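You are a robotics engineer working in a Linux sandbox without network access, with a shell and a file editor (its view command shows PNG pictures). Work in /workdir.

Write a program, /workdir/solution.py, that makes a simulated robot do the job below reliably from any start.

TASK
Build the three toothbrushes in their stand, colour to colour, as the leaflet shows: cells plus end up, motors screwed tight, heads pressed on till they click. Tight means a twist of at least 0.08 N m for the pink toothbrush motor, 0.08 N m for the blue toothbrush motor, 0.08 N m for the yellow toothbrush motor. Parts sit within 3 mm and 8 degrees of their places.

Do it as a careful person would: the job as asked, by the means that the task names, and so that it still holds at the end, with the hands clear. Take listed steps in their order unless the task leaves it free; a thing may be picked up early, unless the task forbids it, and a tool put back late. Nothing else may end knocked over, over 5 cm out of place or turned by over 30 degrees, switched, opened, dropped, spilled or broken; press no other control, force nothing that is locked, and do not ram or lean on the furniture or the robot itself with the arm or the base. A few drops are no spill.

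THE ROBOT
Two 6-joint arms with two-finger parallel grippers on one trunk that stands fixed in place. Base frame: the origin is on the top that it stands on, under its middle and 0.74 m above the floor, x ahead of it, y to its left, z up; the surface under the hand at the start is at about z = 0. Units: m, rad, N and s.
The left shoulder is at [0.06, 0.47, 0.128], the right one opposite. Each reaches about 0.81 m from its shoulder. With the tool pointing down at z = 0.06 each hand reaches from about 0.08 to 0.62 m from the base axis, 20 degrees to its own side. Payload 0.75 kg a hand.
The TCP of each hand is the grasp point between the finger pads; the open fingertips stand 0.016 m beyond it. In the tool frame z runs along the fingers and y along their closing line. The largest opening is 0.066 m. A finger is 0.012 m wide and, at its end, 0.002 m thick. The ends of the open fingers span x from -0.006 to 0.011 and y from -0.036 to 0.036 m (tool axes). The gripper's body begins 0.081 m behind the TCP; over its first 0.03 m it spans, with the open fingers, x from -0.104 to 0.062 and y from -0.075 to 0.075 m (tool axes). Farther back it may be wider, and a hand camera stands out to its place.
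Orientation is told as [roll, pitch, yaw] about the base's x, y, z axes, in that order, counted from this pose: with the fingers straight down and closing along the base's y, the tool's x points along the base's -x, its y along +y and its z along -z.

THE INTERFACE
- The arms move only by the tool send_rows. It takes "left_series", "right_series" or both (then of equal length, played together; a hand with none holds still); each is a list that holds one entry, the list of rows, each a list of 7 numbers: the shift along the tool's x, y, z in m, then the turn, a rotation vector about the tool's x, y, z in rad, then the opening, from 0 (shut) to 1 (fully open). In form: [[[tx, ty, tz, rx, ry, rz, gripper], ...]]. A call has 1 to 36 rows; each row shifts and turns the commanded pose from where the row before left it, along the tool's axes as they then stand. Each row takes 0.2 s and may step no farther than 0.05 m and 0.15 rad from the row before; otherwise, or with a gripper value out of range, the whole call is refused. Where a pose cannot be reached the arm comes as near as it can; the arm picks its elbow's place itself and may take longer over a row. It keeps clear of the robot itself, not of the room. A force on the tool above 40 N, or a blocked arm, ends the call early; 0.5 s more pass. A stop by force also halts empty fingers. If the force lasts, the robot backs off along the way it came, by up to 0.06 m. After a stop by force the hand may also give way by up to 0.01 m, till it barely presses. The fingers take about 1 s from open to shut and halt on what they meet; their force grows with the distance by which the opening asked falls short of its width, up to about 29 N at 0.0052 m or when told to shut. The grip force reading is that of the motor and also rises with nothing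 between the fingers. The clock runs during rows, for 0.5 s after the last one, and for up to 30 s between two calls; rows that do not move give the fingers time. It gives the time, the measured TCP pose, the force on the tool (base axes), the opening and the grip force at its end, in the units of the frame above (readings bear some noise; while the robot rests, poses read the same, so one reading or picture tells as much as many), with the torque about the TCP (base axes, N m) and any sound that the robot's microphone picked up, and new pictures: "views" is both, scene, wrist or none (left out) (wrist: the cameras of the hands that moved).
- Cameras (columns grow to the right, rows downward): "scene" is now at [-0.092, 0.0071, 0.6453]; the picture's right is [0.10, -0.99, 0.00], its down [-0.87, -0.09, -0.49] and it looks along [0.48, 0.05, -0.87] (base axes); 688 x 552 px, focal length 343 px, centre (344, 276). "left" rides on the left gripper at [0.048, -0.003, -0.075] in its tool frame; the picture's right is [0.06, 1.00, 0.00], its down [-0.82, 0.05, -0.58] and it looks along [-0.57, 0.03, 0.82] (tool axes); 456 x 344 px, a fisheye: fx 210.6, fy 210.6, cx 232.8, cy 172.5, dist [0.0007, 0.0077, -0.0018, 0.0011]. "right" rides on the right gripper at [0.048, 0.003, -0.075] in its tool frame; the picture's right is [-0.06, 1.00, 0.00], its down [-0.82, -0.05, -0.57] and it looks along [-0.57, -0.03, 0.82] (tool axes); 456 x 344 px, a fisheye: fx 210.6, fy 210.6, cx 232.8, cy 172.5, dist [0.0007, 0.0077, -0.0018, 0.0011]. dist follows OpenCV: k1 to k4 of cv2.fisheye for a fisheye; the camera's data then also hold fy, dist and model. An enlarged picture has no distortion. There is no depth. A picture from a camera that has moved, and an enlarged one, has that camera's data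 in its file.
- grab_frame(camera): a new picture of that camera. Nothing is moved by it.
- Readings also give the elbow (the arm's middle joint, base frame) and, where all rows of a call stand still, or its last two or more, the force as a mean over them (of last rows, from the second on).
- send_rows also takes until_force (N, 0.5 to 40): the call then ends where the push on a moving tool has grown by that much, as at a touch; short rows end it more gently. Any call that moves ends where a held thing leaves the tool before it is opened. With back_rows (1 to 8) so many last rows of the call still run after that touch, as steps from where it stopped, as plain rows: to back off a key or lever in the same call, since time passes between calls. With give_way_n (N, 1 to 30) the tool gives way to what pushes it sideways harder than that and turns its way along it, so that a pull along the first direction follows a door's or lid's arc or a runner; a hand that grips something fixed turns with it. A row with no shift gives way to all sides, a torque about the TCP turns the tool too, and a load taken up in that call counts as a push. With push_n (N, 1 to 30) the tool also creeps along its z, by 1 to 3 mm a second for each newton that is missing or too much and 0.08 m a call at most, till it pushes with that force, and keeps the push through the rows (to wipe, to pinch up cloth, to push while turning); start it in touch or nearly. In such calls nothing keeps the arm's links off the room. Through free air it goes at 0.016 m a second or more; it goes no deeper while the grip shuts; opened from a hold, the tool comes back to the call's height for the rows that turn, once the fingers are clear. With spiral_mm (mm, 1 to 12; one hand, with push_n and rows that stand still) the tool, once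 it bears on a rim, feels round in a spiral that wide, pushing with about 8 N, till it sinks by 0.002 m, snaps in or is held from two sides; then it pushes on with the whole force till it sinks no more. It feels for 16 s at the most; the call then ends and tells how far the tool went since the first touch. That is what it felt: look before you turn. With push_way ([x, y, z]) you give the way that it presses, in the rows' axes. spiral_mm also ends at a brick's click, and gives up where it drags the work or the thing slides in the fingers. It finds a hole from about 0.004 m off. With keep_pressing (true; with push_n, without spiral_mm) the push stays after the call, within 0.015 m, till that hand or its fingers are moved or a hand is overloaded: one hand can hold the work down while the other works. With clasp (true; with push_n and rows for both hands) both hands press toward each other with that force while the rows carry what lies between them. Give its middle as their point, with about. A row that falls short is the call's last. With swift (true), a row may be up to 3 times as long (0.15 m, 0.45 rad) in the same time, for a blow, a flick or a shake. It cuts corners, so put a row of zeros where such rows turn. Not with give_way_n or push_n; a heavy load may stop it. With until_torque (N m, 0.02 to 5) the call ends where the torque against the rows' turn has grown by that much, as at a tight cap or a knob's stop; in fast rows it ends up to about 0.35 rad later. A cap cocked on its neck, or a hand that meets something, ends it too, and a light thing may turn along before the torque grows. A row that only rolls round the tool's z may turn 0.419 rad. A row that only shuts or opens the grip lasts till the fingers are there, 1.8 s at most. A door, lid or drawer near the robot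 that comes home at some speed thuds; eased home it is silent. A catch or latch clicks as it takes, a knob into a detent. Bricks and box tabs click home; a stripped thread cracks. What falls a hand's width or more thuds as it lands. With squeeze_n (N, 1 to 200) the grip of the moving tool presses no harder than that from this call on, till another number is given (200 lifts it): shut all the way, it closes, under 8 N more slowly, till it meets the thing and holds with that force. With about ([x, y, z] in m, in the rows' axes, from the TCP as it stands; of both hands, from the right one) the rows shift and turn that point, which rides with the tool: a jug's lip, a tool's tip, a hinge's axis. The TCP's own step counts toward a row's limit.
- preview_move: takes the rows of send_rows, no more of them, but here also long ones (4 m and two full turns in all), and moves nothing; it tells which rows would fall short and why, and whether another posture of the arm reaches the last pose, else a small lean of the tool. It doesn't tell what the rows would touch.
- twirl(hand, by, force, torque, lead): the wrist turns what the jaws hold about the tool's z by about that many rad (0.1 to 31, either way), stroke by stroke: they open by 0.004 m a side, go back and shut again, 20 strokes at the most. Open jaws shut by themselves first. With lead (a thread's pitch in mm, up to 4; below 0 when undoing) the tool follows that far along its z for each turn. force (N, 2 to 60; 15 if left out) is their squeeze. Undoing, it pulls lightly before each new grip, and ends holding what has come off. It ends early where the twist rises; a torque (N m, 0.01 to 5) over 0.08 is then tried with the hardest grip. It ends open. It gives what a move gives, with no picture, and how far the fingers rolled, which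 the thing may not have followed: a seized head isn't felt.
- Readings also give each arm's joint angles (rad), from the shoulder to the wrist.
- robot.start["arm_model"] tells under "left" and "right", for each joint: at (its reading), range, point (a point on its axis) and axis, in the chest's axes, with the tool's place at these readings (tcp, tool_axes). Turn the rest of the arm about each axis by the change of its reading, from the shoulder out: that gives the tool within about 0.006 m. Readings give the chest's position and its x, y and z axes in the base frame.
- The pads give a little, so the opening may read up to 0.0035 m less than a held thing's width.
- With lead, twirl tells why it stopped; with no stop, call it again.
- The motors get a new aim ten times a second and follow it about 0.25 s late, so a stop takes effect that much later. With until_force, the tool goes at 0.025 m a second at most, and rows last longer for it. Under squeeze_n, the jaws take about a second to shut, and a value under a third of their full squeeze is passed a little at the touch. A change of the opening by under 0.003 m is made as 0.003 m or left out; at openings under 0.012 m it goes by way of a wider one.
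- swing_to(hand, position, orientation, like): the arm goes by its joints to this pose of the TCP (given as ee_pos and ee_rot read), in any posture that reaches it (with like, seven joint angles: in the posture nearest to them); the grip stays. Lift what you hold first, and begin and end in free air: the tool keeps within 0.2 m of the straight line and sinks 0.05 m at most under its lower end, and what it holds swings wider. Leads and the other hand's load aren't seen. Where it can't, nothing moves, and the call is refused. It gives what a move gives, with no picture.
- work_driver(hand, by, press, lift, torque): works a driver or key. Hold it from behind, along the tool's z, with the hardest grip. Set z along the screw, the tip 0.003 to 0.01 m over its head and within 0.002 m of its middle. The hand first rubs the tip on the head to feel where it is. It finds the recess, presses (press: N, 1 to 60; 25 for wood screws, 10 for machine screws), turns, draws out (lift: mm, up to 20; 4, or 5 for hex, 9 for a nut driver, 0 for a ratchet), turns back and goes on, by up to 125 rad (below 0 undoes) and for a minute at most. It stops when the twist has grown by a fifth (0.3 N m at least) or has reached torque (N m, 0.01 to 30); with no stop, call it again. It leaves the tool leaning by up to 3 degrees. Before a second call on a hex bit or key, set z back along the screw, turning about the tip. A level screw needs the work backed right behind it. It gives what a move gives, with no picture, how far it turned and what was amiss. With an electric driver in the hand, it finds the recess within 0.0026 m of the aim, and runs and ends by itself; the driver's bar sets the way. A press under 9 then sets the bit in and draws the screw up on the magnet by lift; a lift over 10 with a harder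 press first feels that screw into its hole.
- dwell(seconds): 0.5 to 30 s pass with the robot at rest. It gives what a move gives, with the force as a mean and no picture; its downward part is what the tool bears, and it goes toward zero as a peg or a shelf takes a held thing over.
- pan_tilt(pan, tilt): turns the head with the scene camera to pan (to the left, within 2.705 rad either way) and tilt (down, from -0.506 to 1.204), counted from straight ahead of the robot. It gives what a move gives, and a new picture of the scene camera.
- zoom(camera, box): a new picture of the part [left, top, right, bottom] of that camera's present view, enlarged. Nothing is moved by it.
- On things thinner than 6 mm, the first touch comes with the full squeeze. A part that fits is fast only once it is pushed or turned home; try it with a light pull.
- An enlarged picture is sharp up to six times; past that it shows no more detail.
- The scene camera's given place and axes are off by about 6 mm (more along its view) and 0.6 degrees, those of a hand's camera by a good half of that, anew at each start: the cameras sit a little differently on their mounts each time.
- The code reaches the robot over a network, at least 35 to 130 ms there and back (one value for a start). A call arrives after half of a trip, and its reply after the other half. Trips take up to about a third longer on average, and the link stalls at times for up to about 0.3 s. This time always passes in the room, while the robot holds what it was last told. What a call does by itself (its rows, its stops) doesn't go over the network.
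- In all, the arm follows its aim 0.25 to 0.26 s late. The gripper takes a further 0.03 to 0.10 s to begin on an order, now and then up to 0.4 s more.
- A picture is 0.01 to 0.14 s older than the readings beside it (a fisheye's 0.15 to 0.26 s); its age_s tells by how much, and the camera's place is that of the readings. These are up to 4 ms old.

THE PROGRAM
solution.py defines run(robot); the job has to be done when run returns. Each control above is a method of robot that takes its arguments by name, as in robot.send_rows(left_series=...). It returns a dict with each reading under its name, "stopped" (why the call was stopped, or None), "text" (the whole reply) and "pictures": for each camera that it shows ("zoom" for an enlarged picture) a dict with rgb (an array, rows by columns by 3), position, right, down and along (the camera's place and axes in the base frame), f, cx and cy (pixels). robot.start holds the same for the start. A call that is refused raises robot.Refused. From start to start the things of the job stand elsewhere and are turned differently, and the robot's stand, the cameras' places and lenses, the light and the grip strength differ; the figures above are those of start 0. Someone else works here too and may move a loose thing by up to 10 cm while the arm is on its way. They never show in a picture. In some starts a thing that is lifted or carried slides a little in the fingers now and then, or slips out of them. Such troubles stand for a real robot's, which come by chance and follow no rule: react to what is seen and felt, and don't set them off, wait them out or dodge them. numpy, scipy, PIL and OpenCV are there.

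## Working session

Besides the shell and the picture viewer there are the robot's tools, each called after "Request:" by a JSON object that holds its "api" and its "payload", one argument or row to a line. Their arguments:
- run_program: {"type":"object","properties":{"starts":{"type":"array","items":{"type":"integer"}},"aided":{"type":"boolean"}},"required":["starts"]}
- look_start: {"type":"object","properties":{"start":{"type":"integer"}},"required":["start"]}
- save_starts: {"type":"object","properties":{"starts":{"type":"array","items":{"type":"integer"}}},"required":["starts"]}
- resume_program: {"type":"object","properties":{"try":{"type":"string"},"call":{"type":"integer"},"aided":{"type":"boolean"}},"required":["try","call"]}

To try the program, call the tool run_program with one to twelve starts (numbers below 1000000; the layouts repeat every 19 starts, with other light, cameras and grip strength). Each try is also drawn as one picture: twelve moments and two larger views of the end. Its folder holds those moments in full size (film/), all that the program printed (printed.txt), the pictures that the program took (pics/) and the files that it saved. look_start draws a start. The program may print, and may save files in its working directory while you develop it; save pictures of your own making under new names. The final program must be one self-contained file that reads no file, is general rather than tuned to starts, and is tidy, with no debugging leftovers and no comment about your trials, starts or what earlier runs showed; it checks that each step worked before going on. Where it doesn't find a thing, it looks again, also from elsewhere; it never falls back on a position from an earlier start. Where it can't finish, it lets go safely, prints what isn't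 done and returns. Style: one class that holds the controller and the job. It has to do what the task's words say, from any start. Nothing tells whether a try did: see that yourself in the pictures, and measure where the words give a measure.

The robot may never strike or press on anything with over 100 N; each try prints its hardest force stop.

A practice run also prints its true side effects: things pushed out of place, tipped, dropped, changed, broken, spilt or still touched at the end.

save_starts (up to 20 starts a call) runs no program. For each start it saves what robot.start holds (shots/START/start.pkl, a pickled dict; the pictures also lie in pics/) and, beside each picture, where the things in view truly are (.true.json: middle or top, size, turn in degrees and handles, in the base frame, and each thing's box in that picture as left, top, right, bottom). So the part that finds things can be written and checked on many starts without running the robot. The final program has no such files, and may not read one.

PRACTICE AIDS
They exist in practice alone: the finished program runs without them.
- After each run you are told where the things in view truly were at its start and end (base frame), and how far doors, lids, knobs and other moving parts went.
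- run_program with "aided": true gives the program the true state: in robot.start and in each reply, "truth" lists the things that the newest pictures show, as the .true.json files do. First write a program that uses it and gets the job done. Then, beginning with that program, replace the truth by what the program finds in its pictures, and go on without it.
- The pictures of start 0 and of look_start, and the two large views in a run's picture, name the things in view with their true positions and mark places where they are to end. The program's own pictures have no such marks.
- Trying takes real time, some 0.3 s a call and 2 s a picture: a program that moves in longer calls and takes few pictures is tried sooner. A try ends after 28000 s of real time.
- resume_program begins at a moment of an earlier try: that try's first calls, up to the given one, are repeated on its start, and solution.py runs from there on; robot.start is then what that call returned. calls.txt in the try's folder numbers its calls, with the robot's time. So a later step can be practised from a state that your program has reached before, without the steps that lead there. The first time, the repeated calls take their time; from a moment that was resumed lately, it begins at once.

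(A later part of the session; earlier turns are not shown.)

View /workdir/v/a.png

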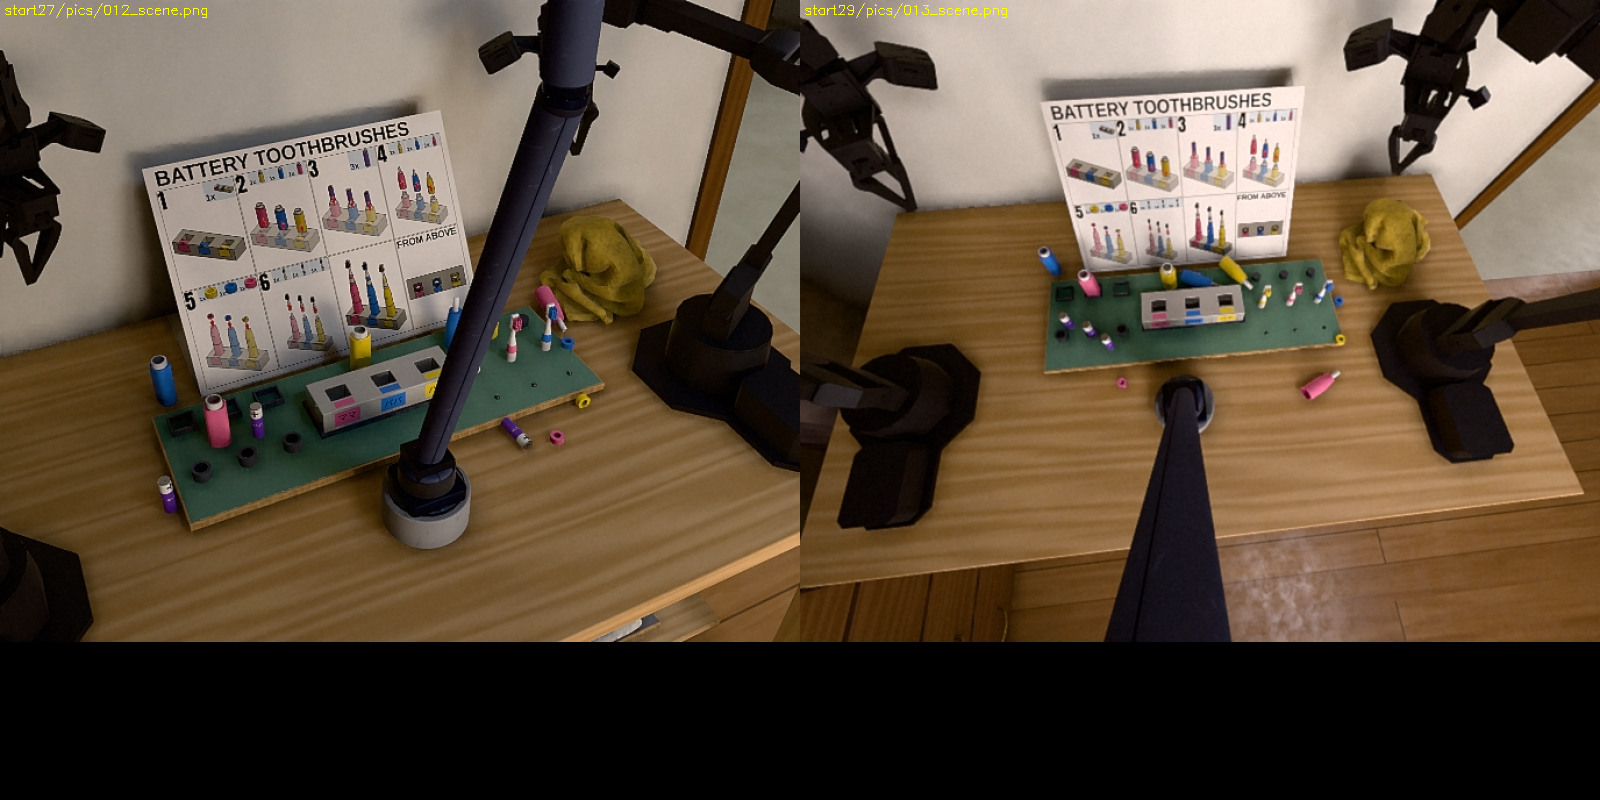

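```bash
cd /workdir; ls; wc -l src/*.py
```

```text
dev
mont.py
pics
runs
shots
solution.py
src
start0
v
   176 src/a_geometry.py
   142 src/b_things.py
   185 src/c_vision.py
   153 src/d_arm.py
   398 src/e_plan.py
   196 src/f_search.py
   373 src/g_control.py
   246 src/h_handling.py
   145 src/i_job.py
  2014 total
```

```bash
cd /workdir; cat src/a_geometry.py src/b_things.py
```

```text
"""Builds three battery toothbrushes in their stand with a two-armed robot.

The world frame is that of the work board: its origin lies on the table under the middle of the stand, y runs along
the stand towards the pink pocket and x points away from the labels. A part's own frame has its origin in the middle
of its foot and z along its axis. Poses are 4 x 4 matrices, units are m, rad and N.
"""
from functools import cache, partial
from itertools import combinations
from types import SimpleNamespace as Record

import cv2
import numpy as np
from scipy.spatial import ConvexHull
from scipy.spatial.transform import Rotation

X, Y, Z = np.eye(3)
PINK, BLUE, YELLOW, PURPLE, WHITE, BLACK, GREEN, WOOD = range(8)
ANY, SHADE = -1, -2


# ---------------------------------------------------------------------------------------------------------------------
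# Poses

def frame(position=(0, 0, 0), axes=np.eye(3)):
    pose = np.eye(4)
    pose[:3, 3], pose[:3, :3] = position, axes
    return pose


def rotation(vector):
    return cv2.Rodrigues(np.asarray(vector, float))[0]


def inverse(pose):
    return frame(-pose[:3, :3].T @ pose[:3, 3], pose[:3, :3].T)


def apply(pose, points):
    return np.asarray(points, float) @ pose[:3, :3].T + pose[:3, 3]


def norm(vectors):
    return np.sqrt(np.sum(np.square(vectors), axis=-1))


def unit(vectors):
    return np.asarray(vectors, float) / np.maximum(norm(vectors), 1e-12)[..., None]


def cross(a, b):
    return a[..., [1, 2, 0]] * b[..., [2, 0, 1]] - a[..., [2, 0, 1]] * b[..., [1, 2, 0]]


def angle_between(a, b):
    return np.arccos(np.clip(unit(a) @ unit(b), -1, 1))


def turn_onto(a, b):
    """The least rotation that takes direction a to direction b."""
    return rotation(unit(cross(a, b)) * angle_between(a, b))


def shifted(pose, shift):
    return frame(pose[:3, 3] + shift, pose[:3, :3])


def nudged(pose, step):
    """The pose shifted by step[:3] and turned about its own origin by step[3:], both in the outer axes."""
    return frame(pose[:3, 3] + step[:3], rotation(step[3:]) @ pose[:3, :3])


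def offset(pose, reference):
    """The step that nudges the reference to the pose."""
    turn = Rotation.from_matrix(pose[:3, :3] @ reference[:3, :3].T).as_rotvec()
    return np.concatenate([pose[:3, 3] - reference[:3, 3], turn])


def lever(arm):
    """Turns a step about a pivot into the step of a pose whose origin lies at the end of this arm from the pivot."""
    return np.eye(6) + np.pad(cross(np.eye(3), arm).T, [(0, 3), (3, 0)])


def flattened(pose):
    return frame(pose[:3, 3] * [1, 1, 0], rotation(np.arctan2(pose[1, 0], pose[0, 0]) * Z))


def lattice(*ranges):
    return np.stack(np.meshgrid(*ranges, indexing='ij'), axis=-1).reshape(-1, len(ranges))


def ramp(value, zero, one):
    return np.clip((value - zero) / (one - zero), 0, 1)


# ---------------------------------------------------------------------------------------------------------------------
# Shapes: convex solids and flat marks, each with its colour and the colour expected beyond its outline.
# A solid of ANY colour is not looked for; it only hides other things.

def solid(points, colour, beyond=ANY):
    points = np.asarray(points, float)
    hull = ConvexHull(points)
    planes, face = np.unique(hull.equations.round(6), axis=0, return_inverse=True)
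    face = face.ravel()
    edges = np.array([(*np.delete(hull.simplices[i], k), face[i], face[j]) for i, row in enumerate(hull.neighbors)
                      for k, j in enumerate(row) if i < j and face[i] != face[j]])
    centre = (points.max(0) + points.min(0)) / 2
    return Record(points=points[hull.vertices], planes=planes, ends=points[edges[:, :2]], faces=edges[:, 2:],
                  centre=centre, radius=norm(points - centre).max(), colour=colour, beyond=beyond)


def mark(corners, facing, colour, beyond):
    """A flat patch of this colour or, with SHADE beyond, a hole in a face of this colour."""
    corners = np.asarray(corners, float)
    return Record(points=corners, planes=None, ends=np.stack([corners, np.roll(corners, -1, 0)], 1), facing=facing,
                  centre=corners.mean(0), colour=colour, beyond=beyond)


def circle(radius, height, at=(0, 0), sides=24):
    angles = np.arange(sides) * 2 * np.pi / sides
    return np.column_stack([at[0] + radius * np.cos(angles), at[1] + radius * np.sin(angles), np.full(sides, height)])


def rounded_square(half_x, half_y, height, power):
    points = circle(1, height, sides=32)
    points[:, :2] = np.sign(points[:, :2]) * np.abs(points[:, :2]) ** (2 / power) * [half_x, half_y]
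    return points


def rectangle(xs, ys, height):
    return np.array([(xs[0], ys[0], height), (xs[1], ys[0], height), (xs[1], ys[1], height), (xs[0], ys[1], height)])


def lathe(profile, colour, beyond=ANY, at=(0, 0)):
    return solid(np.vstack([circle(radius, height, at) for radius, height in profile]), colour, beyond)


def block(xs, ys, zs, colour, beyond=ANY, bevel=0.0):
    corners = np.vstack([rectangle(xs, ys, z) for z in zs])
    inward = np.sign(corners.mean(0) - corners) * bevel
    return solid(np.vstack([corners + inward * (1 - axis) for axis in (X, Y, Z)]), colour, beyond)


def moved(shape, pose):
    if shape.planes is None:
        return mark(apply(pose, shape.points), pose[:3, :3] @ shape.facing, shape.colour, shape.beyond)
    return solid(apply(pose, shape.points), shape.colour, shape.beyond)


def silhouette(shape, eye):
    """The edges that make up the shape's outline as seen from the eye."""
    if shape.planes is None:
        return shape.ends if unit(eye - shape.centre) @ shape.facing > 0.2 else shape.ends[:0]
    front = shape.planes[:, :3] @ eye + shape.planes[:, 3] > 0
    return shape.ends[front[shape.faces[:, 0]] != front[shape.faces[:, 1]]]


def hidden_by(shapes, eye, points, slack=0.0005):
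    """Which of the points lie behind or within one of the solids."""
    rays = points - eye
    length = norm(rays)
    hidden = np.zeros(len(points), bool)
    for shape in shapes:
        if shape.planes is None:
            continue
        towards = shape.centre - eye
        near = towards @ towards - (rays @ towards / length) ** 2 < shape.radius ** 2
        if near.any():
            start = shape.planes[:, :3] @ eye + shape.planes[:, 3] + slack / 2
            slope = rays[near] @ shape.planes[:, :3].T + 1e-12
            crossing = -start / slope
            enter = np.where(slope < 0, crossing, 0).max(1)
            leave = np.where(slope > 0, crossing, np.inf).min(1)
            hidden[near] |= (enter < leave) & (enter < 1 - slack / length[near])
    return hidden


# ---------------------------------------------------------------------------------------------------------------------
# The things of the job

COLOUR_NAMES = {PINK: 'pink', BLUE: 'blue', YELLOW: 'yellow', PURPLE: 'dry'}
POCKET_Y = {PINK: 0.062, BLUE: 0.0, YELLOW: -0.062}
BOARD_HALF, BOARD_TOP, STAND_TOP = np.array([0.095, 0.280]), 0.014, 0.050
HOLDER_Y = (0.135, 0.191, 0.247)


def board_shapes():
    shapes = [block((-0.0301, 0.0301), (-0.0941, 0.0941), (BOARD_TOP, STAND_TOP), WHITE, GREEN, 0.0013),
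              block((-0.0343, 0.0343), (-0.0985, 0.0985), (BOARD_TOP, 0.019), ANY),
              mark(rectangle((-0.092, 0.092), (-0.2769, 0.2769), 0.0143), Z, GREEN, WOOD)]
    for y in HOLDER_Y:
        shapes += [block((0.0451, 0.0749), (y - 0.0168, y + 0.0168), (BOARD_TOP, 0.022), ANY),
                   lathe([(0.0115, BOARD_TOP), (0.0115, 0.028)], BLACK, GREEN, (-0.030, y)),
                   lathe([(0.009, BOARD_TOP), (0.009, 0.024)], BLACK, GREEN, (0.060, -y))]
    for colour, y in POCKET_Y.items():
        front = rectangle((0.0236, 0.0465), (y - 0.0172, y + 0.0172), -0.0301)[:, ::-1]
        shapes += [mark(rectangle((-0.0263, -0.0156), (y - 0.0128, y + 0.0128), STAND_TOP), Z, colour, WHITE),
                   mark(front, -X, colour, WHITE)]
    return shapes


def part_shapes(kind, colour):
    if kind == 'handle':
        body = [rounded_square(0.0111 - inset, 0.0130 - inset, height, 3.2)
                for inset, height in ((0.0016, 0), (0, 0.002), (0, 0.0605), (0.0016, 0.0623))]
        return [solid(np.vstack(body), colour), lathe([(0.0095, 0.0615), (0.0095, 0.070)], WHITE),
                mark(circle(0.0075, 0.070), Z, WHITE, SHADE)]
    if kind == 'cell':
        return [lathe([(0.007, 0.0008), (0.007, 0.0338)], PURPLE), lathe([(0.007, 0.0338), (0.007, 0.0482)], WHITE)]
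    if kind == 'motor':
        return [lathe([(0.0126, 0), (0.0126, 0.034), (0.009, 0.0598)], colour),
                lathe([(0.004, 0.059), (0.004, 0.080), (0.0024, 0.082)], WHITE)]
    if kind == 'ring':
        return [lathe([(0.009, 0), (0.009, 0.008)], colour), mark(circle(0.0045, 0.008), Z, colour, SHADE),
                mark(circle(0.0045, 0), -Z, colour, SHADE)]
    return [lathe([(0.0071, 0), (0.0071, 0.015)], WHITE), lathe([(0.0071, 0.015), (0.0058, 0.0267)], colour),
            lathe([(0.0058, 0.0267), (0.0032, 0.039)], WHITE), lathe([(0.0032, 0.038), (0.0029, 0.053)], WHITE),
            block((-0.0022, 0.0028), (-0.0053, 0.0053), (0.052, 0.0753), WHITE, bevel=0.001),
            block((-0.011, -0.0022), (-0.0042, 0.0042), (0.0565, 0.0728), colour)]


BOARD = board_shapes()


# The parts in the leaflet's order.
#   bulk      cylinders (radius, from, to) that fill the part
#   grips     where the pads may take it, the best first: the height on the part, the place of its axis beside the
#             pads' middle and along the tool's z, and its width there
#   rim, mouth, seat, home
#             the heights of its foot where it may first touch, where it must be lined up best, where it is let go and
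#             where it ends
#   entry     how far below the mouth it has surely gone in
#   fits      the numbers of the SPINS at which it fits; symmetry: after how many of them it looks the same again
SPINS = np.radians(np.arange(0, 360, 15))
FORMS = {
    'handle': Record(length=0.070, bulk=[(0.013, 0, 0.062), (0.0095, 0.062, 0.070)],
                     grips=[(0.050, 0, 0.009, 0.026), (0.040, 0, 0.009, 0.026)],
                     rim=STAND_TOP, mouth=STAND_TOP, seat=0.026, home=0.026, entry=0.004, fits=[0, 12], symmetry=12),
    'cell': Record(length=0.050, bulk=[(0.007, 0, 0.050)],
                   grips=[(0.042, 0, 0.0115, 0.014), (0.042, 0, 0.0135, 0.014), (0.025, 0, 0.012, 0.014),
                          (0.033, 0, 0.013, 0.014), (0.012, 0, 0.013, 0.014)],
                   rim=0.096, mouth=0.096, seat=0.060, home=0.057, entry=0.004, fits=range(24), symmetry=1),
    'motor': Record(length=0.082, bulk=[(0.0126, 0, 0.045), (0.0105, 0.045, 0.060), (0.004, 0.060, 0.082)],
                    grips=[(0.029, 0, 0.009, 0.025), (0.017, 0, 0.0115, 0.025), (0.042, 0, 0.0115, 0.024),
                           (0.071, 0, 0.012, 0.008)],
                    rim=0.107, mouth=0.096, seat=0.094, home=0.087, entry=0.0013, fits=range(24), symmetry=1),
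    'ring': Record(length=0.008, bulk=[(0.009, 0, 0.008)],
                   grips=[(0.0045, 0, 0.0135, 0.018), (0.0045, -0.0024, 0.0135, 0.018), (0.0045, 0.0024, 0.0135, 0.018)],
                   rim=0.169, mouth=0.169, seat=0.149, home=0.147, entry=0.004, fits=range(24), symmetry=1),
    'head': Record(length=0.075, bulk=[(0.007, 0, 0.035), (0.005, 0.035, 0.052), (0.009, 0.052, 0.075)],
                   grips=[(0.012, 0, 0.009, 0.014), (0.013, 0, 0.0125, 0.014)],
                   rim=0.169, mouth=0.169, seat=0.1555, home=0.1555, entry=0.0022, fits=[0], symmetry=24)}
KINDS = list(FORMS)

# Screwing: the height of the fingertips on the motor, their opening before it, the pitch in mm and the twist in N m.
# Tightening turns the handle to the end of its play in the pocket; the head is set on half way to that.
TWIRL_HEIGHT, TWIRL_OPENING, THREAD_PITCH, TIGHT_TWIST = 0.039, 0.036, 2, 0.12
HEAD_TURN = -0.035

# The white stems on which motor and head sit, as radius and height: the handle's neck and the motor's shaft.
STEMS = {'motor': (0.0095, 0.096), 'head': (0.004, 0.164)}


def make_part(kind, colour):
    return Record(kind=kind, colour=colour, name=f'{COLOUR_NAMES[colour]} {kind}', form=FORMS[kind],
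                  shapes=part_shapes(kind, colour), pose=None, pocket=None, done=False)


def corners(part, pose):
    return apply(pose, np.vstack([shape.points for shape in part.shapes]))


def equal_poses(part):
    """Poses that tell the same as the part's own: a round part spun between the SPINS and a ring turned over."""
    flips = [np.eye(4), frame(part.form.length * Z, rotation(np.pi * X))][:1 + (part.kind == 'ring')]
    spins = SPINS[1] / 3 * np.array([0, 1, -1] if part.form.symmetry == 1 else [0])
    return [part.pose @ flip @ frame(axes=rotation(spin * Z)) for flip in flips for spin in spins]


def ring_pose(pose, like):
    """The pose of a ring, turned over and spun to be as near as can be to the one that it is to be like."""
    middle, axis = frame(FORMS['ring'].length / 2 * Z), pose[:3, 2] * (1 if pose[:3, 2] @ like[:3, 2] > 0 else -1)
    return frame((pose @ middle)[:3, 3], turn_onto(like[:3, 2], axis) @ like[:3, :3]) @ inverse(middle)


def over_pocket(pocket, height):
    return frame((0, POCKET_Y[pocket], height))


def over_handle(part):
    """The part's place in the finished toothbrush, in the handle's frame."""
    return frame((part.form.home - FORMS['handle'].home) * Z)


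def ground(points):
    """The height of the board or the table under the points."""
    return np.where(np.all(np.abs(points[..., :2]) < BOARD_HALF, axis=-1), BOARD_TOP, 0.0)


def standing(spots):
    """The poses of a part that stands on these spots."""
    poses = np.tile(np.eye(4), (len(spots), 1, 1))
    poses[:, :2, 3], poses[:, 2, 3] = spots, ground(spots)
    return poses


def lying(form, spots, heading):
    """The poses of a part that lies with its middle over these spots, its top towards the heading and its x down."""
    along, (radius, _, _) = rotation(heading * Z) @ X, form.bulk[0]
    body = max(high for size, _, high in form.bulk if size > 0.75 * radius)
    middles = np.column_stack([spots, np.zeros(len(spots))])
    foot, top = (middles + along * (height - form.length / 2) for height in (0, body))
    foot[:, 2], top[:, 2] = ground(foot) + radius, ground(top) + radius
    poses = np.tile(np.eye(4), (len(spots), 1, 1))
    poses[:, :3, 1], poses[:, :3, 2], poses[:, :3, 3] = cross(Z, along), unit(top - foot), foot
    poses[:, :3, 0] = cross(poses[:, :3, 1], poses[:, :3, 2])
    return poses
```

```bash
cd /workdir; cat src/c_vision.py
```

```text
# ---------------------------------------------------------------------------------------------------------------------
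# Pictures

DEPTH_DOUBT, LEAN_DOUBT = 0.02, 0.03


def colour_shares(rgb):
    """How well each pixel matches each of the eight colours, from 0 to 1."""
    hue, saturation, value = cv2.split(cv2.cvtColor(rgb, cv2.COLOR_RGB2HSV))
    hue = np.where(hue < 15, hue + 360, hue)
    lit = ramp(value, 0.10, 0.18)

    def band(a, b, c, d):
        return np.minimum(ramp(hue, a, b), ramp(hue, d, c))
    return np.dstack([
        band(298, 315, 364, 375) * ramp(saturation, 0.15, 0.28) * lit,
        band(188, 198, 224, 236) * ramp(saturation, 0.25, 0.42) * lit,
        band(41, 47, 66, 80) * ramp(saturation, 0.42, 0.62) * lit,
        band(232, 244, 285, 300) * ramp(saturation, 0.22, 0.38) * lit,
        ramp(saturation, 0.27, 0.15) * ramp(value, 0.18, 0.30),
        ramp(value, 0.33, 0.22) * ramp(saturation * value, 0.11, 0.06),
        band(85, 110, 178, 192) * ramp(saturation, 0.10, 0.20) * ramp(value, 0.06, 0.12),
        band(15, 22, 42, 48) * ramp(saturation, 0.18, 0.30) * lit]).astype(np.float32)


def white_gains(rgb):
    """Channel gains that take the colour cast out of a camera's pictures."""
    _, saturation, value = cv2.split(cv2.cvtColor(rgb, cv2.COLOR_RGB2HSV))
    pale = rgb[(saturation < 55) & (value > 130) & (value < 245)]
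    white = np.median(pale, axis=0) if len(pale) > 200 else np.ones(3)
    return white.mean() / white


def told_pose(picture):
    """The camera's pose in the base frame as the robot tells it."""
    u, _, v = np.linalg.svd(np.column_stack([picture['right'], picture['down'], picture['along']]))
    return frame(picture['position'], u @ v)


def make_view(picture, gains, pose):
    """A picture made ready for measuring; covers lists the (shapes, pose) of what may hide things in it."""
    rgb = cv2.GaussianBlur(picture['rgb'].astype(np.float32) * np.float32(gains / 255), (0, 0), 0.6)
    return Record(rgb=rgb, pose=pose, f=picture['f'], centre=np.array([picture['cx'], picture['cy']]) - 0.45,
                  dist=picture['dist'] if picture.get('model') == 'fisheye' else None,
                  size=np.array(rgb.shape[1::-1]), covers=[])


def project(view, points):
    local = (points - view.pose[:3, 3]) @ view.pose[:3, :3]
    if view.dist is None:
        scale = 1 / np.maximum(local[..., 2], 1e-4)
    else:
        radius = norm(local[..., :2]) + 1e-12
        angle = np.minimum(np.arctan2(radius, local[..., 2]), 1.45)
        scale = angle * np.polyval([*view.dist[::-1], 1], angle ** 2) / radius
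    return view.f * scale[..., None] * local[..., :2] + view.centre


def rays(view, pixels):
    """The directions in which the pixels look."""
    flat = (np.asarray(pixels, float) - view.centre) / view.f
    if view.dist is None:
        return unit(np.concatenate([flat, np.ones_like(flat[..., :1])], axis=-1)) @ view.pose[:3, :3].T
    angle = bent = norm(flat)[..., None]
    for _ in range(3):
        angle = bent / np.polyval([*view.dist[::-1], 1], angle ** 2)
    return np.concatenate([unit(flat) * np.sin(angle), np.cos(angle)], axis=-1) @ view.pose[:3, :3].T


def in_picture(view, pixels, margin=3):
    inside = np.all((pixels > margin) & (pixels < view.size - 1 - margin), axis=-1)
    return inside if view.dist is None else inside & (norm(pixels - view.centre) < 1.08 * view.f)


def covered(view, points, covers):
    hidden = np.zeros(len(points), bool)
    for shapes, pose in covers:
        back = inverse(pose)
        hidden |= hidden_by(shapes, apply(back, view.pose[:3, 3]), apply(back, points))
    return hidden


def outline(view, shapes, pose, covers, spacing):
    """The visible points of the shapes' outlines; rows of point, outward direction, colour, colour beyond, shape."""
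    eye = apply(inverse(pose), view.pose[:3, 3])
    rows = [np.zeros((0, 9))]
    for number, shape in enumerate(shapes):
        ends = silhouette(shape, eye)
        if shape.colour == ANY or not len(ends):
            continue
        along = ends[:, 1] - ends[:, 0]
        spans = norm(cross(unit(ends[:, 0] - eye), unit(ends[:, 1] - eye))) * view.f / spacing + 1e-9
        total = np.cumsum(spans)
        at = np.arange(0.5, total[-1], max(1, total[-1] / 160))
        edge = np.searchsorted(total, at)
        points = ends[edge, 1] - along[edge] * ((total[edge] - at) / spans[edge])[:, None]
        outward = unit(cross(points - eye, along[edge]))
        outward *= np.sign(np.sum(outward * (points - shape.centre), axis=1))[:, None]
        if shape.beyond == SHADE:
            outward = -outward
        rows.append(np.hstack([points, outward, np.tile([shape.colour, shape.beyond, number], (len(points), 1))]))
    rows = np.vstack(rows)
    rows = rows[in_picture(view, project(view, apply(pose, rows[:, :3])))]
    return rows[~covered(view, apply(pose, rows[:, :3]), [(shapes, pose), *view.covers, *covers])]


def find_edges(view, rows, pose, reach, lenience):
    """Searches up to reach pixels across each outline point; gives the edge pixels, normals and qualities.

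    With lenience, an edge counts that much although white or a glossy cell is tinted, or the same colour lies beyond.
    """
    points, outward = apply(pose, rows[:, :3]), rows[:, 3:6] @ pose[:3, :3].T
    at = project(view, points)
    tangent = unit(project(view, points + 1e-5 * cross(unit(points - view.pose[:3, 3]), outward)) - at)
    normal = tangent[:, ::-1] * [1, -1]
    normal *= np.sign(np.sum(normal * (project(view, points + 1e-5 * outward) - at), axis=1))[:, None]
    pad, count = 3, 2 * reach + 1
    steps = np.arange(-reach - pad, reach + pad + 1)
    grid = at[:, None] + steps[:, None] * normal[:, None]
    rgb = sum(cv2.remap(view.rgb, (grid + k * tangent[:, None]).astype(np.float32), None, cv2.INTER_LINEAR,
                        borderMode=cv2.BORDER_REPLICATE) for k in (-1, 0, 1)) / 3
    shares = colour_shares(rgb)
    index, colour, beyond = np.arange(len(rows)), rows[:, 6].astype(int), rows[:, 7].astype(int)
    own = shares[index, :, colour]
    other = np.where((beyond < 0)[:, None], 1 - own, shares[index, :, beyond])
    bright = rgb.max(axis=2) + 0.01
    other = np.maximum(other, (beyond == SHADE)[:, None] * ramp(bright.max(axis=1)[:, None] / bright, 1.15, 1.6))
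    own, other = np.maximum(own, lenience * np.isin(colour, (WHITE, PURPLE))[:, None]), np.maximum(other, lenience)
    slope = norm(rgb[:, 2:] - rgb[:, :-2])
    before, peak, after = (slope[:, pad + k:pad + k + count] for k in (-2, -1, 0))
    quality = (np.maximum(own[:, :count], own[:, 1:count + 1])
               * np.maximum(other[:, 2 * pad:], other[:, 2 * pad - 1:-1])
               * ramp(peak, 0.02, 0.12) * (peak >= before) * (peak >= after) * in_picture(view, grid[:, pad:-pad], 2))
    best = np.argmax(quality * (0.3 + peak) * np.exp(-0.5 * (steps[pad:-pad] / reach) ** 2), axis=1)
    a, b, c = before[index, best], peak[index, best], after[index, best]
    shift = best - reach + np.clip(0.5 * (a - c) / np.minimum(a - 2 * b + c, -1e-6), -0.5, 0.5)
    return at + shift[:, None] * normal, normal, quality[index, best]


def fit(views, shapes, start, spread, reaches=(12, 6, 3, 2), covers=(), spacing=5, lenience=0.0):
    """Moves the shapes from the start pose till their outlines lie on the edges in the views.

    spread is the covariance of the start pose. The result holds the pose, the information that the edges give on it,
    the number of outline points that should be visible (expected), how many of them met an edge (hits), their share
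    and their middle.
    """
    pose, weight = start, np.linalg.inv(spread)
    corners = apply(start, np.vstack([shape.points for shape in shapes]))
    views = [view for view in views if in_picture(view, project(view, corners), -20).any()]
    for reach in reaches:
        expected, seen = 0, []
        for view in views:
            rows = outline(view, shapes, pose, covers, spacing)
            expected += len(rows)
            if len(rows):
                pixels, normals, quality = find_edges(view, rows, pose, reach, lenience)
                good = quality > 0.2
                seen.append((view, rows[good], pixels[good], normals[good], quality[good]))
        for scale in (0.6 * reach, 0.3 * reach, max(0.15 * reach, 0.5)):
            information, gradient, hits = np.zeros((6, 6)), np.zeros(6), 0
            for view, rows, pixels, normals, quality in seen:
                points = apply(pose, rows[:, :3])
                moved = np.sum((project(view, points + 1e-5 * np.eye(4, 3)[:, None]) - pixels) * normals, axis=-1)
                errors, slopes = moved[3], (moved[:3] - moved[3]).T / 1e-5
                slopes = np.hstack([slopes, cross(points - pose[:3, 3], slopes)])
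                weighted = slopes.T * quality / (1 + (errors / scale) ** 2) ** 2 / max(scale, 1) ** 2
                information += weighted @ slopes
                gradient += weighted @ errors
                hits += np.sum(np.exp(-errors ** 2 / 2))
            pose = nudged(pose, -np.linalg.solve(information + weight, gradient + weight @ offset(pose, start)))
    middle = apply(pose, np.vstack([rows[:, :3] for _, rows, *_ in seen]).mean(0)) if hits else pose[:3, 3]
    return Record(pose=pose, information=information, hits=hits, expected=expected, share=hits / max(expected, 1), middle=middle)


def fit_near(view, shapes, start, spread, reaches, covers, lenience):
    """Fits the shapes in one view. That tells poorly how far off they are and how they lean towards the camera, so in
    this the start pose keeps its say."""
    found = fit([view], shapes, start, spread, reaches, covers, 4, lenience)
    ray, doubt = found.middle - view.pose[:3, 3], np.zeros((6, 6))
    doubt[:3, :3], doubt[3:, 3:] = DEPTH_DOUBT ** 2 * np.outer(ray, ray), LEAN_DOUBT ** 2 * (np.eye(3) - np.outer(*unit([ray, ray])))
    pivot = lever(found.pose[:3, 3] - found.middle)
    found.pose = nudged(start, spread @ np.linalg.solve(spread + pivot @ doubt @ pivot.T, offset(found.pose, start)))
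    return found
```

```bash
cd /workdir; cat src/f_search.py
```

```text
# ---------------------------------------------------------------------------------------------------------------------
# Searching: points of known colour are tried at many poses, and the best poses are fitted to the edges

# Each round of a search asks less: the least share of a fit, the number of fits and the weight of contrary evidence.
SEARCH_ROUNDS = ((0.55, 2, 1), (0.5, 2, 1), (0.42, 4, 0.3), (0.34, 6, 0.1))
LEAFLET_FACE = frame(axes=rotation((0.47 - np.pi / 2) * Y))
LEAFLET = [mark(apply(LEAFLET_FACE, rectangle((0, 0.297), (-0.21, 0.21), 0)), LEAFLET_FACE[:3, 2], WHITE, WOOD),
           solid(apply(LEAFLET_FACE, block((0, 0.297), (-0.21, 0.21), (-0.004, -0.002), ANY).points), WHITE, WOOD)]


def probes(*groups):
    """Joins groups of (points, colour, weight) into one set of probes; a weight below 0 rules that colour out."""
    return Record(points=np.vstack([points for points, _, _ in groups]),
                  colours=np.concatenate([np.full(len(points), colour) for points, colour, _ in groups]),
                  weights=np.concatenate([np.full(len(points), weight / len(points)) for points, _, weight in groups]))


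def board_probes():
    rim = np.vstack([lattice([-1, 1], np.linspace(-0.9, 0.9, 6)), lattice([-0.6, 0, 0.6], [-1, 1])])
    inside, outside = (np.column_stack([rim * (BOARD_HALF + way), np.full(len(rim), 0.01)]) for way in (-0.012, 0.016))
    labels = [([(-0.021, y, STAND_TOP), (-0.030, y, 0.035)], colour, 0.1) for colour, y in POCKET_Y.items()]
    return probes((inside, GREEN, 0.35), (outside, WOOD, 0.35), *labels)


def leaflet_probes():
    inside = np.vstack([lattice([0.01], np.linspace(-0.2, 0.2, 9), [0]), lattice([0.03, 0.06, 0.09], [-0.2, 0.2], [0])])
    outside = np.vstack([lattice([-0.012], np.linspace(-0.2, 0.2, 9), [0]), lattice([0.01, 0.04], [-0.225, 0.225], [0])])
    return probes((apply(LEAFLET_FACE, inside), WHITE, 0.7), (apply(LEAFLET_FACE, outside), WOOD, 0.3))


def part_probes(part):
    groups = []
    for colour, weight in ((part.colour, 1.0), (WHITE, 0.5)):
        shapes = [shape for shape in part.shapes if shape.colour == colour and shape.planes is not None]
        for shape in shapes:
            corners = lattice([-1, 1], [-1, 1], [-1, 0, 1] if np.ptp(shape.points[:, 2]) > 0.02 else [0])
            points = shape.centre + corners * np.ptp(shape.points, axis=0) * [0.22, 0.22, 0.4]
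            groups.append((points, colour, weight / len(shapes)))
    if part.kind == 'ring':
        groups.append((circle(0.017, 0.004, sides=6), part.colour, -1.0))
    return probes(*groups)


def weigh_colours(views):
    """Notes for each view how much each pixel speaks for each colour or, showing board or table, against it."""
    for view in views:
        shares = colour_shares(view.rgb)[1:-1, 1:-1]
        background = shares[..., GREEN] + shares[..., WOOD]
        shares[..., [GREEN, WOOD]] *= 2
        view.evidence = np.pad(shares - background[..., None], [(1, 1), (1, 1), (0, 0)])
        blank([view], view.covers)


def blank(views, covers):
    """Takes the pixels that show these known things out of the evidence."""
    for view in views:
        columns, rows = (np.arange(1, size, 3) for size in view.size)
        far = view.pose[:3, 3] + 2 * rays(view, lattice(columns, rows))
        mask = covered(view, far, covers).reshape(len(columns), len(rows)).T.astype(np.uint8)
        mask = cv2.resize(mask, view.size.tolist(), interpolation=cv2.INTER_NEAREST)
        view.evidence[cv2.dilate(mask, np.ones((3, 3), np.uint8)) > 0] = 0


def support(views, points, colours):
    """The evidence, summed over the views, that the points have these colours."""
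    total = np.zeros(points.shape[:-1])
    for view in views:
        pixels = np.rint(np.clip(project(view, points), 0, view.size - 1)).astype(int)
        total += view.evidence[pixels[..., 1], pixels[..., 0], colours]
    return total


def likeliest(views, probe, poses, count, apart):
    """The poses with the most evidence whose probes lie at least so far apart from each other's on average."""
    points = probe.points @ np.swapaxes(poses[:, :3, :3], 1, 2) + poses[:, None, :3, 3]
    scores = np.maximum(support(views, points, probe.colours), np.where(probe.weights < 0, 0, -np.inf)) @ probe.weights
    order, chosen = np.argsort(-scores)[:np.sum(scores > max(0.5 * scores.max(initial=0), 0.2))], []
    while len(order) and len(chosen) < count:
        chosen.append(poses[order[0]])
        order = order[norm(points[order] - points[order[0]]).mean(axis=1) > apart]
    return chosen


def flat_poses(xs, ys, yaws):
    places = lattice(xs, ys, yaws)
    poses = np.tile(np.eye(4), (len(places), 1, 1))
    poses[:, :2, 3], poses[:, :3, :3] = places[:, :2], turns(Z, places[:, 2])
    return poses


def shows_board(found):
    return found.share > 0.3 and found.hits * found.share > 13


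def find_board(view):
    """The board's pose in the frame in which the view is posed, or None."""
    poses = flat_poses(np.arange(0.10, 0.45, 0.012), np.arange(-0.25, 0.25, 0.012), np.arange(-0.9, 0.91, 0.06))
    spread = np.diag([0.02, 0.02, 0.012, 0.03, 0.03, 0.05]) ** 2
    weigh_colours([view])
    fits = [fit([view], BOARD, pose, spread, (16, 10, 6, 3, 2)) for pose in likeliest([view], board_probes(), poses, 3, 0.02)]
    return best_fit(fits).pose if fits and shows_board(best_fit(fits)) else None


def find_leaflet(views):
    poses = flat_poses(np.arange(0.10, 0.3, 0.006), np.arange(-0.2, 0.2, 0.008), np.arange(-0.3, 0.31, 0.05))
    spread = np.diag([0.01, 0.01, 0.0005, 0.001, 0.001, 0.03]) ** 2
    for pose in likeliest(views, leaflet_probes(), poses, 1, 0):
        return fit(views, LEAFLET[:1], pose, spread, (8, 4, 2), [(BOARD, np.eye(4))], 8).pose


def coloured_spots(views, colour, spots, heights):
    """Which of the spots have something of this colour over them."""
    points = standing(spots)[:, :3, 3] + np.multiply.outer(heights, Z)[:, None]
    return support(views, points, colour).max(axis=0) > 0.25


def find_clutter(views):
    """Heaps of the parts' colours that are far larger than any part, as circles (middle, radius) that fill them."""
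    xs, ys, heaps = np.arange(-0.3, 0.35, 0.005), np.arange(-0.6, 0.6, 0.005), []
    spots = lattice(xs, ys)
    for colour in COLOUR_NAMES:
        mask = coloured_spots(views, colour, spots, [0.025]).reshape(len(xs), len(ys)).astype(np.uint8)
        mask = cv2.morphologyEx(mask, cv2.MORPH_CLOSE, np.ones((3, 3), np.uint8))
        depth = 0.005 * cv2.distanceTransform(np.pad(mask, 1), cv2.DIST_L2, 5)[1:-1, 1:-1].ravel()
        while depth.max() > 0.032:
            heaps.append((spots[depth.argmax()], depth.max()))
            depth[norm(spots - heaps[-1][0]) < depth.max()] = 0
    return heaps


def resting_poses(part, spots):
    """The poses, standing and lying, that put the part's colour over these spots."""
    form = part.form
    height = next(shape.centre[2] for shape in part.shapes if shape.colour == part.colour)
    spins = [frame(axes=rotation(spin * Z)) for spin in SPINS[:form.symmetry:2]]
    upright = [standing(spots) @ spin for spin in spins]
    flat = [lying(form, spots + (form.length / 2 - height) * np.array([np.cos(heading), np.sin(heading)]), heading)
            for heading in SPINS]
    return np.concatenate(upright), np.concatenate([poses @ spin for poses in flat for spin in spins[::3]])


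def pose_spread(part, pose, shift, height, tilt, turn):
    """The covariance of a resting part's pose; it tilts and turns about its middle, and spins only if that shows."""
    axis = pose[:3, 2]
    across, pivot = np.eye(3) - np.outer(axis, axis), lever(-part.form.length / 2 * axis)
    spread = np.diag([shift, shift, height, 0, 0, 0]) ** 2
    spread[3:, 3:] = (across @ np.diag([tilt, tilt, turn]) ** 2 @ across
                      + np.outer(axis, axis) * (turn if part.form.symmetry > 1 else 1e-4) ** 2)
    return pivot @ spread @ pivot.T


def stack_spread(pose, height, lean):
    """The covariance of the pose of a part in the stand: it leans with its handle, which has some play in its pocket."""
    pivot = lever((pose[2, 3] - 0.038) * Z)
    return pivot @ np.diag([0.0007, 0.0007, height, lean, lean, 0.04]) ** 2 @ pivot.T


def lookalikes(part, pose):
    """Poses that are easily taken for this one, each with its covariance: other spins, or a ring's other attitudes."""
    if part.kind == 'ring':
        spot = apply(pose, part.form.length / 2 * Z)[None, :2]
        starts = [*standing(spot), *(lying(part.form, spot, heading)[0] for heading in SPINS[:12:2])]
        return [(start, pose_spread(part, start, 0.003, 0.0007, 0.02, 0.25)) for start in starts]
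    starts = [pose @ frame(axes=rotation(spin * Z)) for spin in SPINS[1:part.form.symmetry]]
    return [(start, pose_spread(part, start, 0.001, 0.0005, 0.01, 0.15)) for start in starts]


def find_candidates(views, part, spots, covers, count):
    """Fits of the part at the likeliest poses over these spots."""
    spots = spots[coloured_spots(views, part.colour, spots, [0.004, 0.012, 0.021, 0.03])]
    fit_part = partial(fit, views, part.shapes, covers=covers, spacing=4, lenience=0.3 * (part.kind == 'cell'))
    for poses, height, tilt in zip(resting_poses(part, spots), (0.001, 0.003), (0.01, 0.15)):
        for pose in likeliest(views, part_probes(part), poses, count, 0.018):
            found = fit_part(pose, pose_spread(part, pose, 0.005, height, tilt, 0.25), (10, 6, 3, 2))
            yield best_fit([found] + [fit_part(start, spread, (6, 4, 3, 2))
                                      for start, spread in lookalikes(part, found.pose) if found.share > 0.27])


def stem_saturations(view, top, radius, covers):
    """The view's saturation at the visible points of the near side of an upright stem with this top and radius."""
    towards = unit((view.pose[:3, 3] - top) * [1, 1, 0])
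    points = np.array([top + rotation(turn * Z) @ towards * (radius + wider) - lower * Z for turn, wider, lower
                       in lattice(np.linspace(-0.6, 0.6, 5), [-0.001, 0, 0.0005], [0.001, 0.0035, 0.006])])
    pixels = project(view, points)
    columns, rows = np.rint(pixels[in_picture(view, pixels) & ~covered(view, points, view.covers + covers)]).astype(int).T
    return cv2.cvtColor(view.rgb, cv2.COLOR_RGB2HSV)[rows, columns, 1]


def shows_inside(view, pocket):
    """Whether the handle's coloured inside is seen where a cell would show its grey top."""
    seen = stem_saturations(view, over_pocket(pocket, 0.109)[:3, 3], 0.003, [])
    return 2 * np.sum(seen > 0.7) > len(seen)


def best_fit(fits):
    return max(fits, key=lambda found: found.hits)
```

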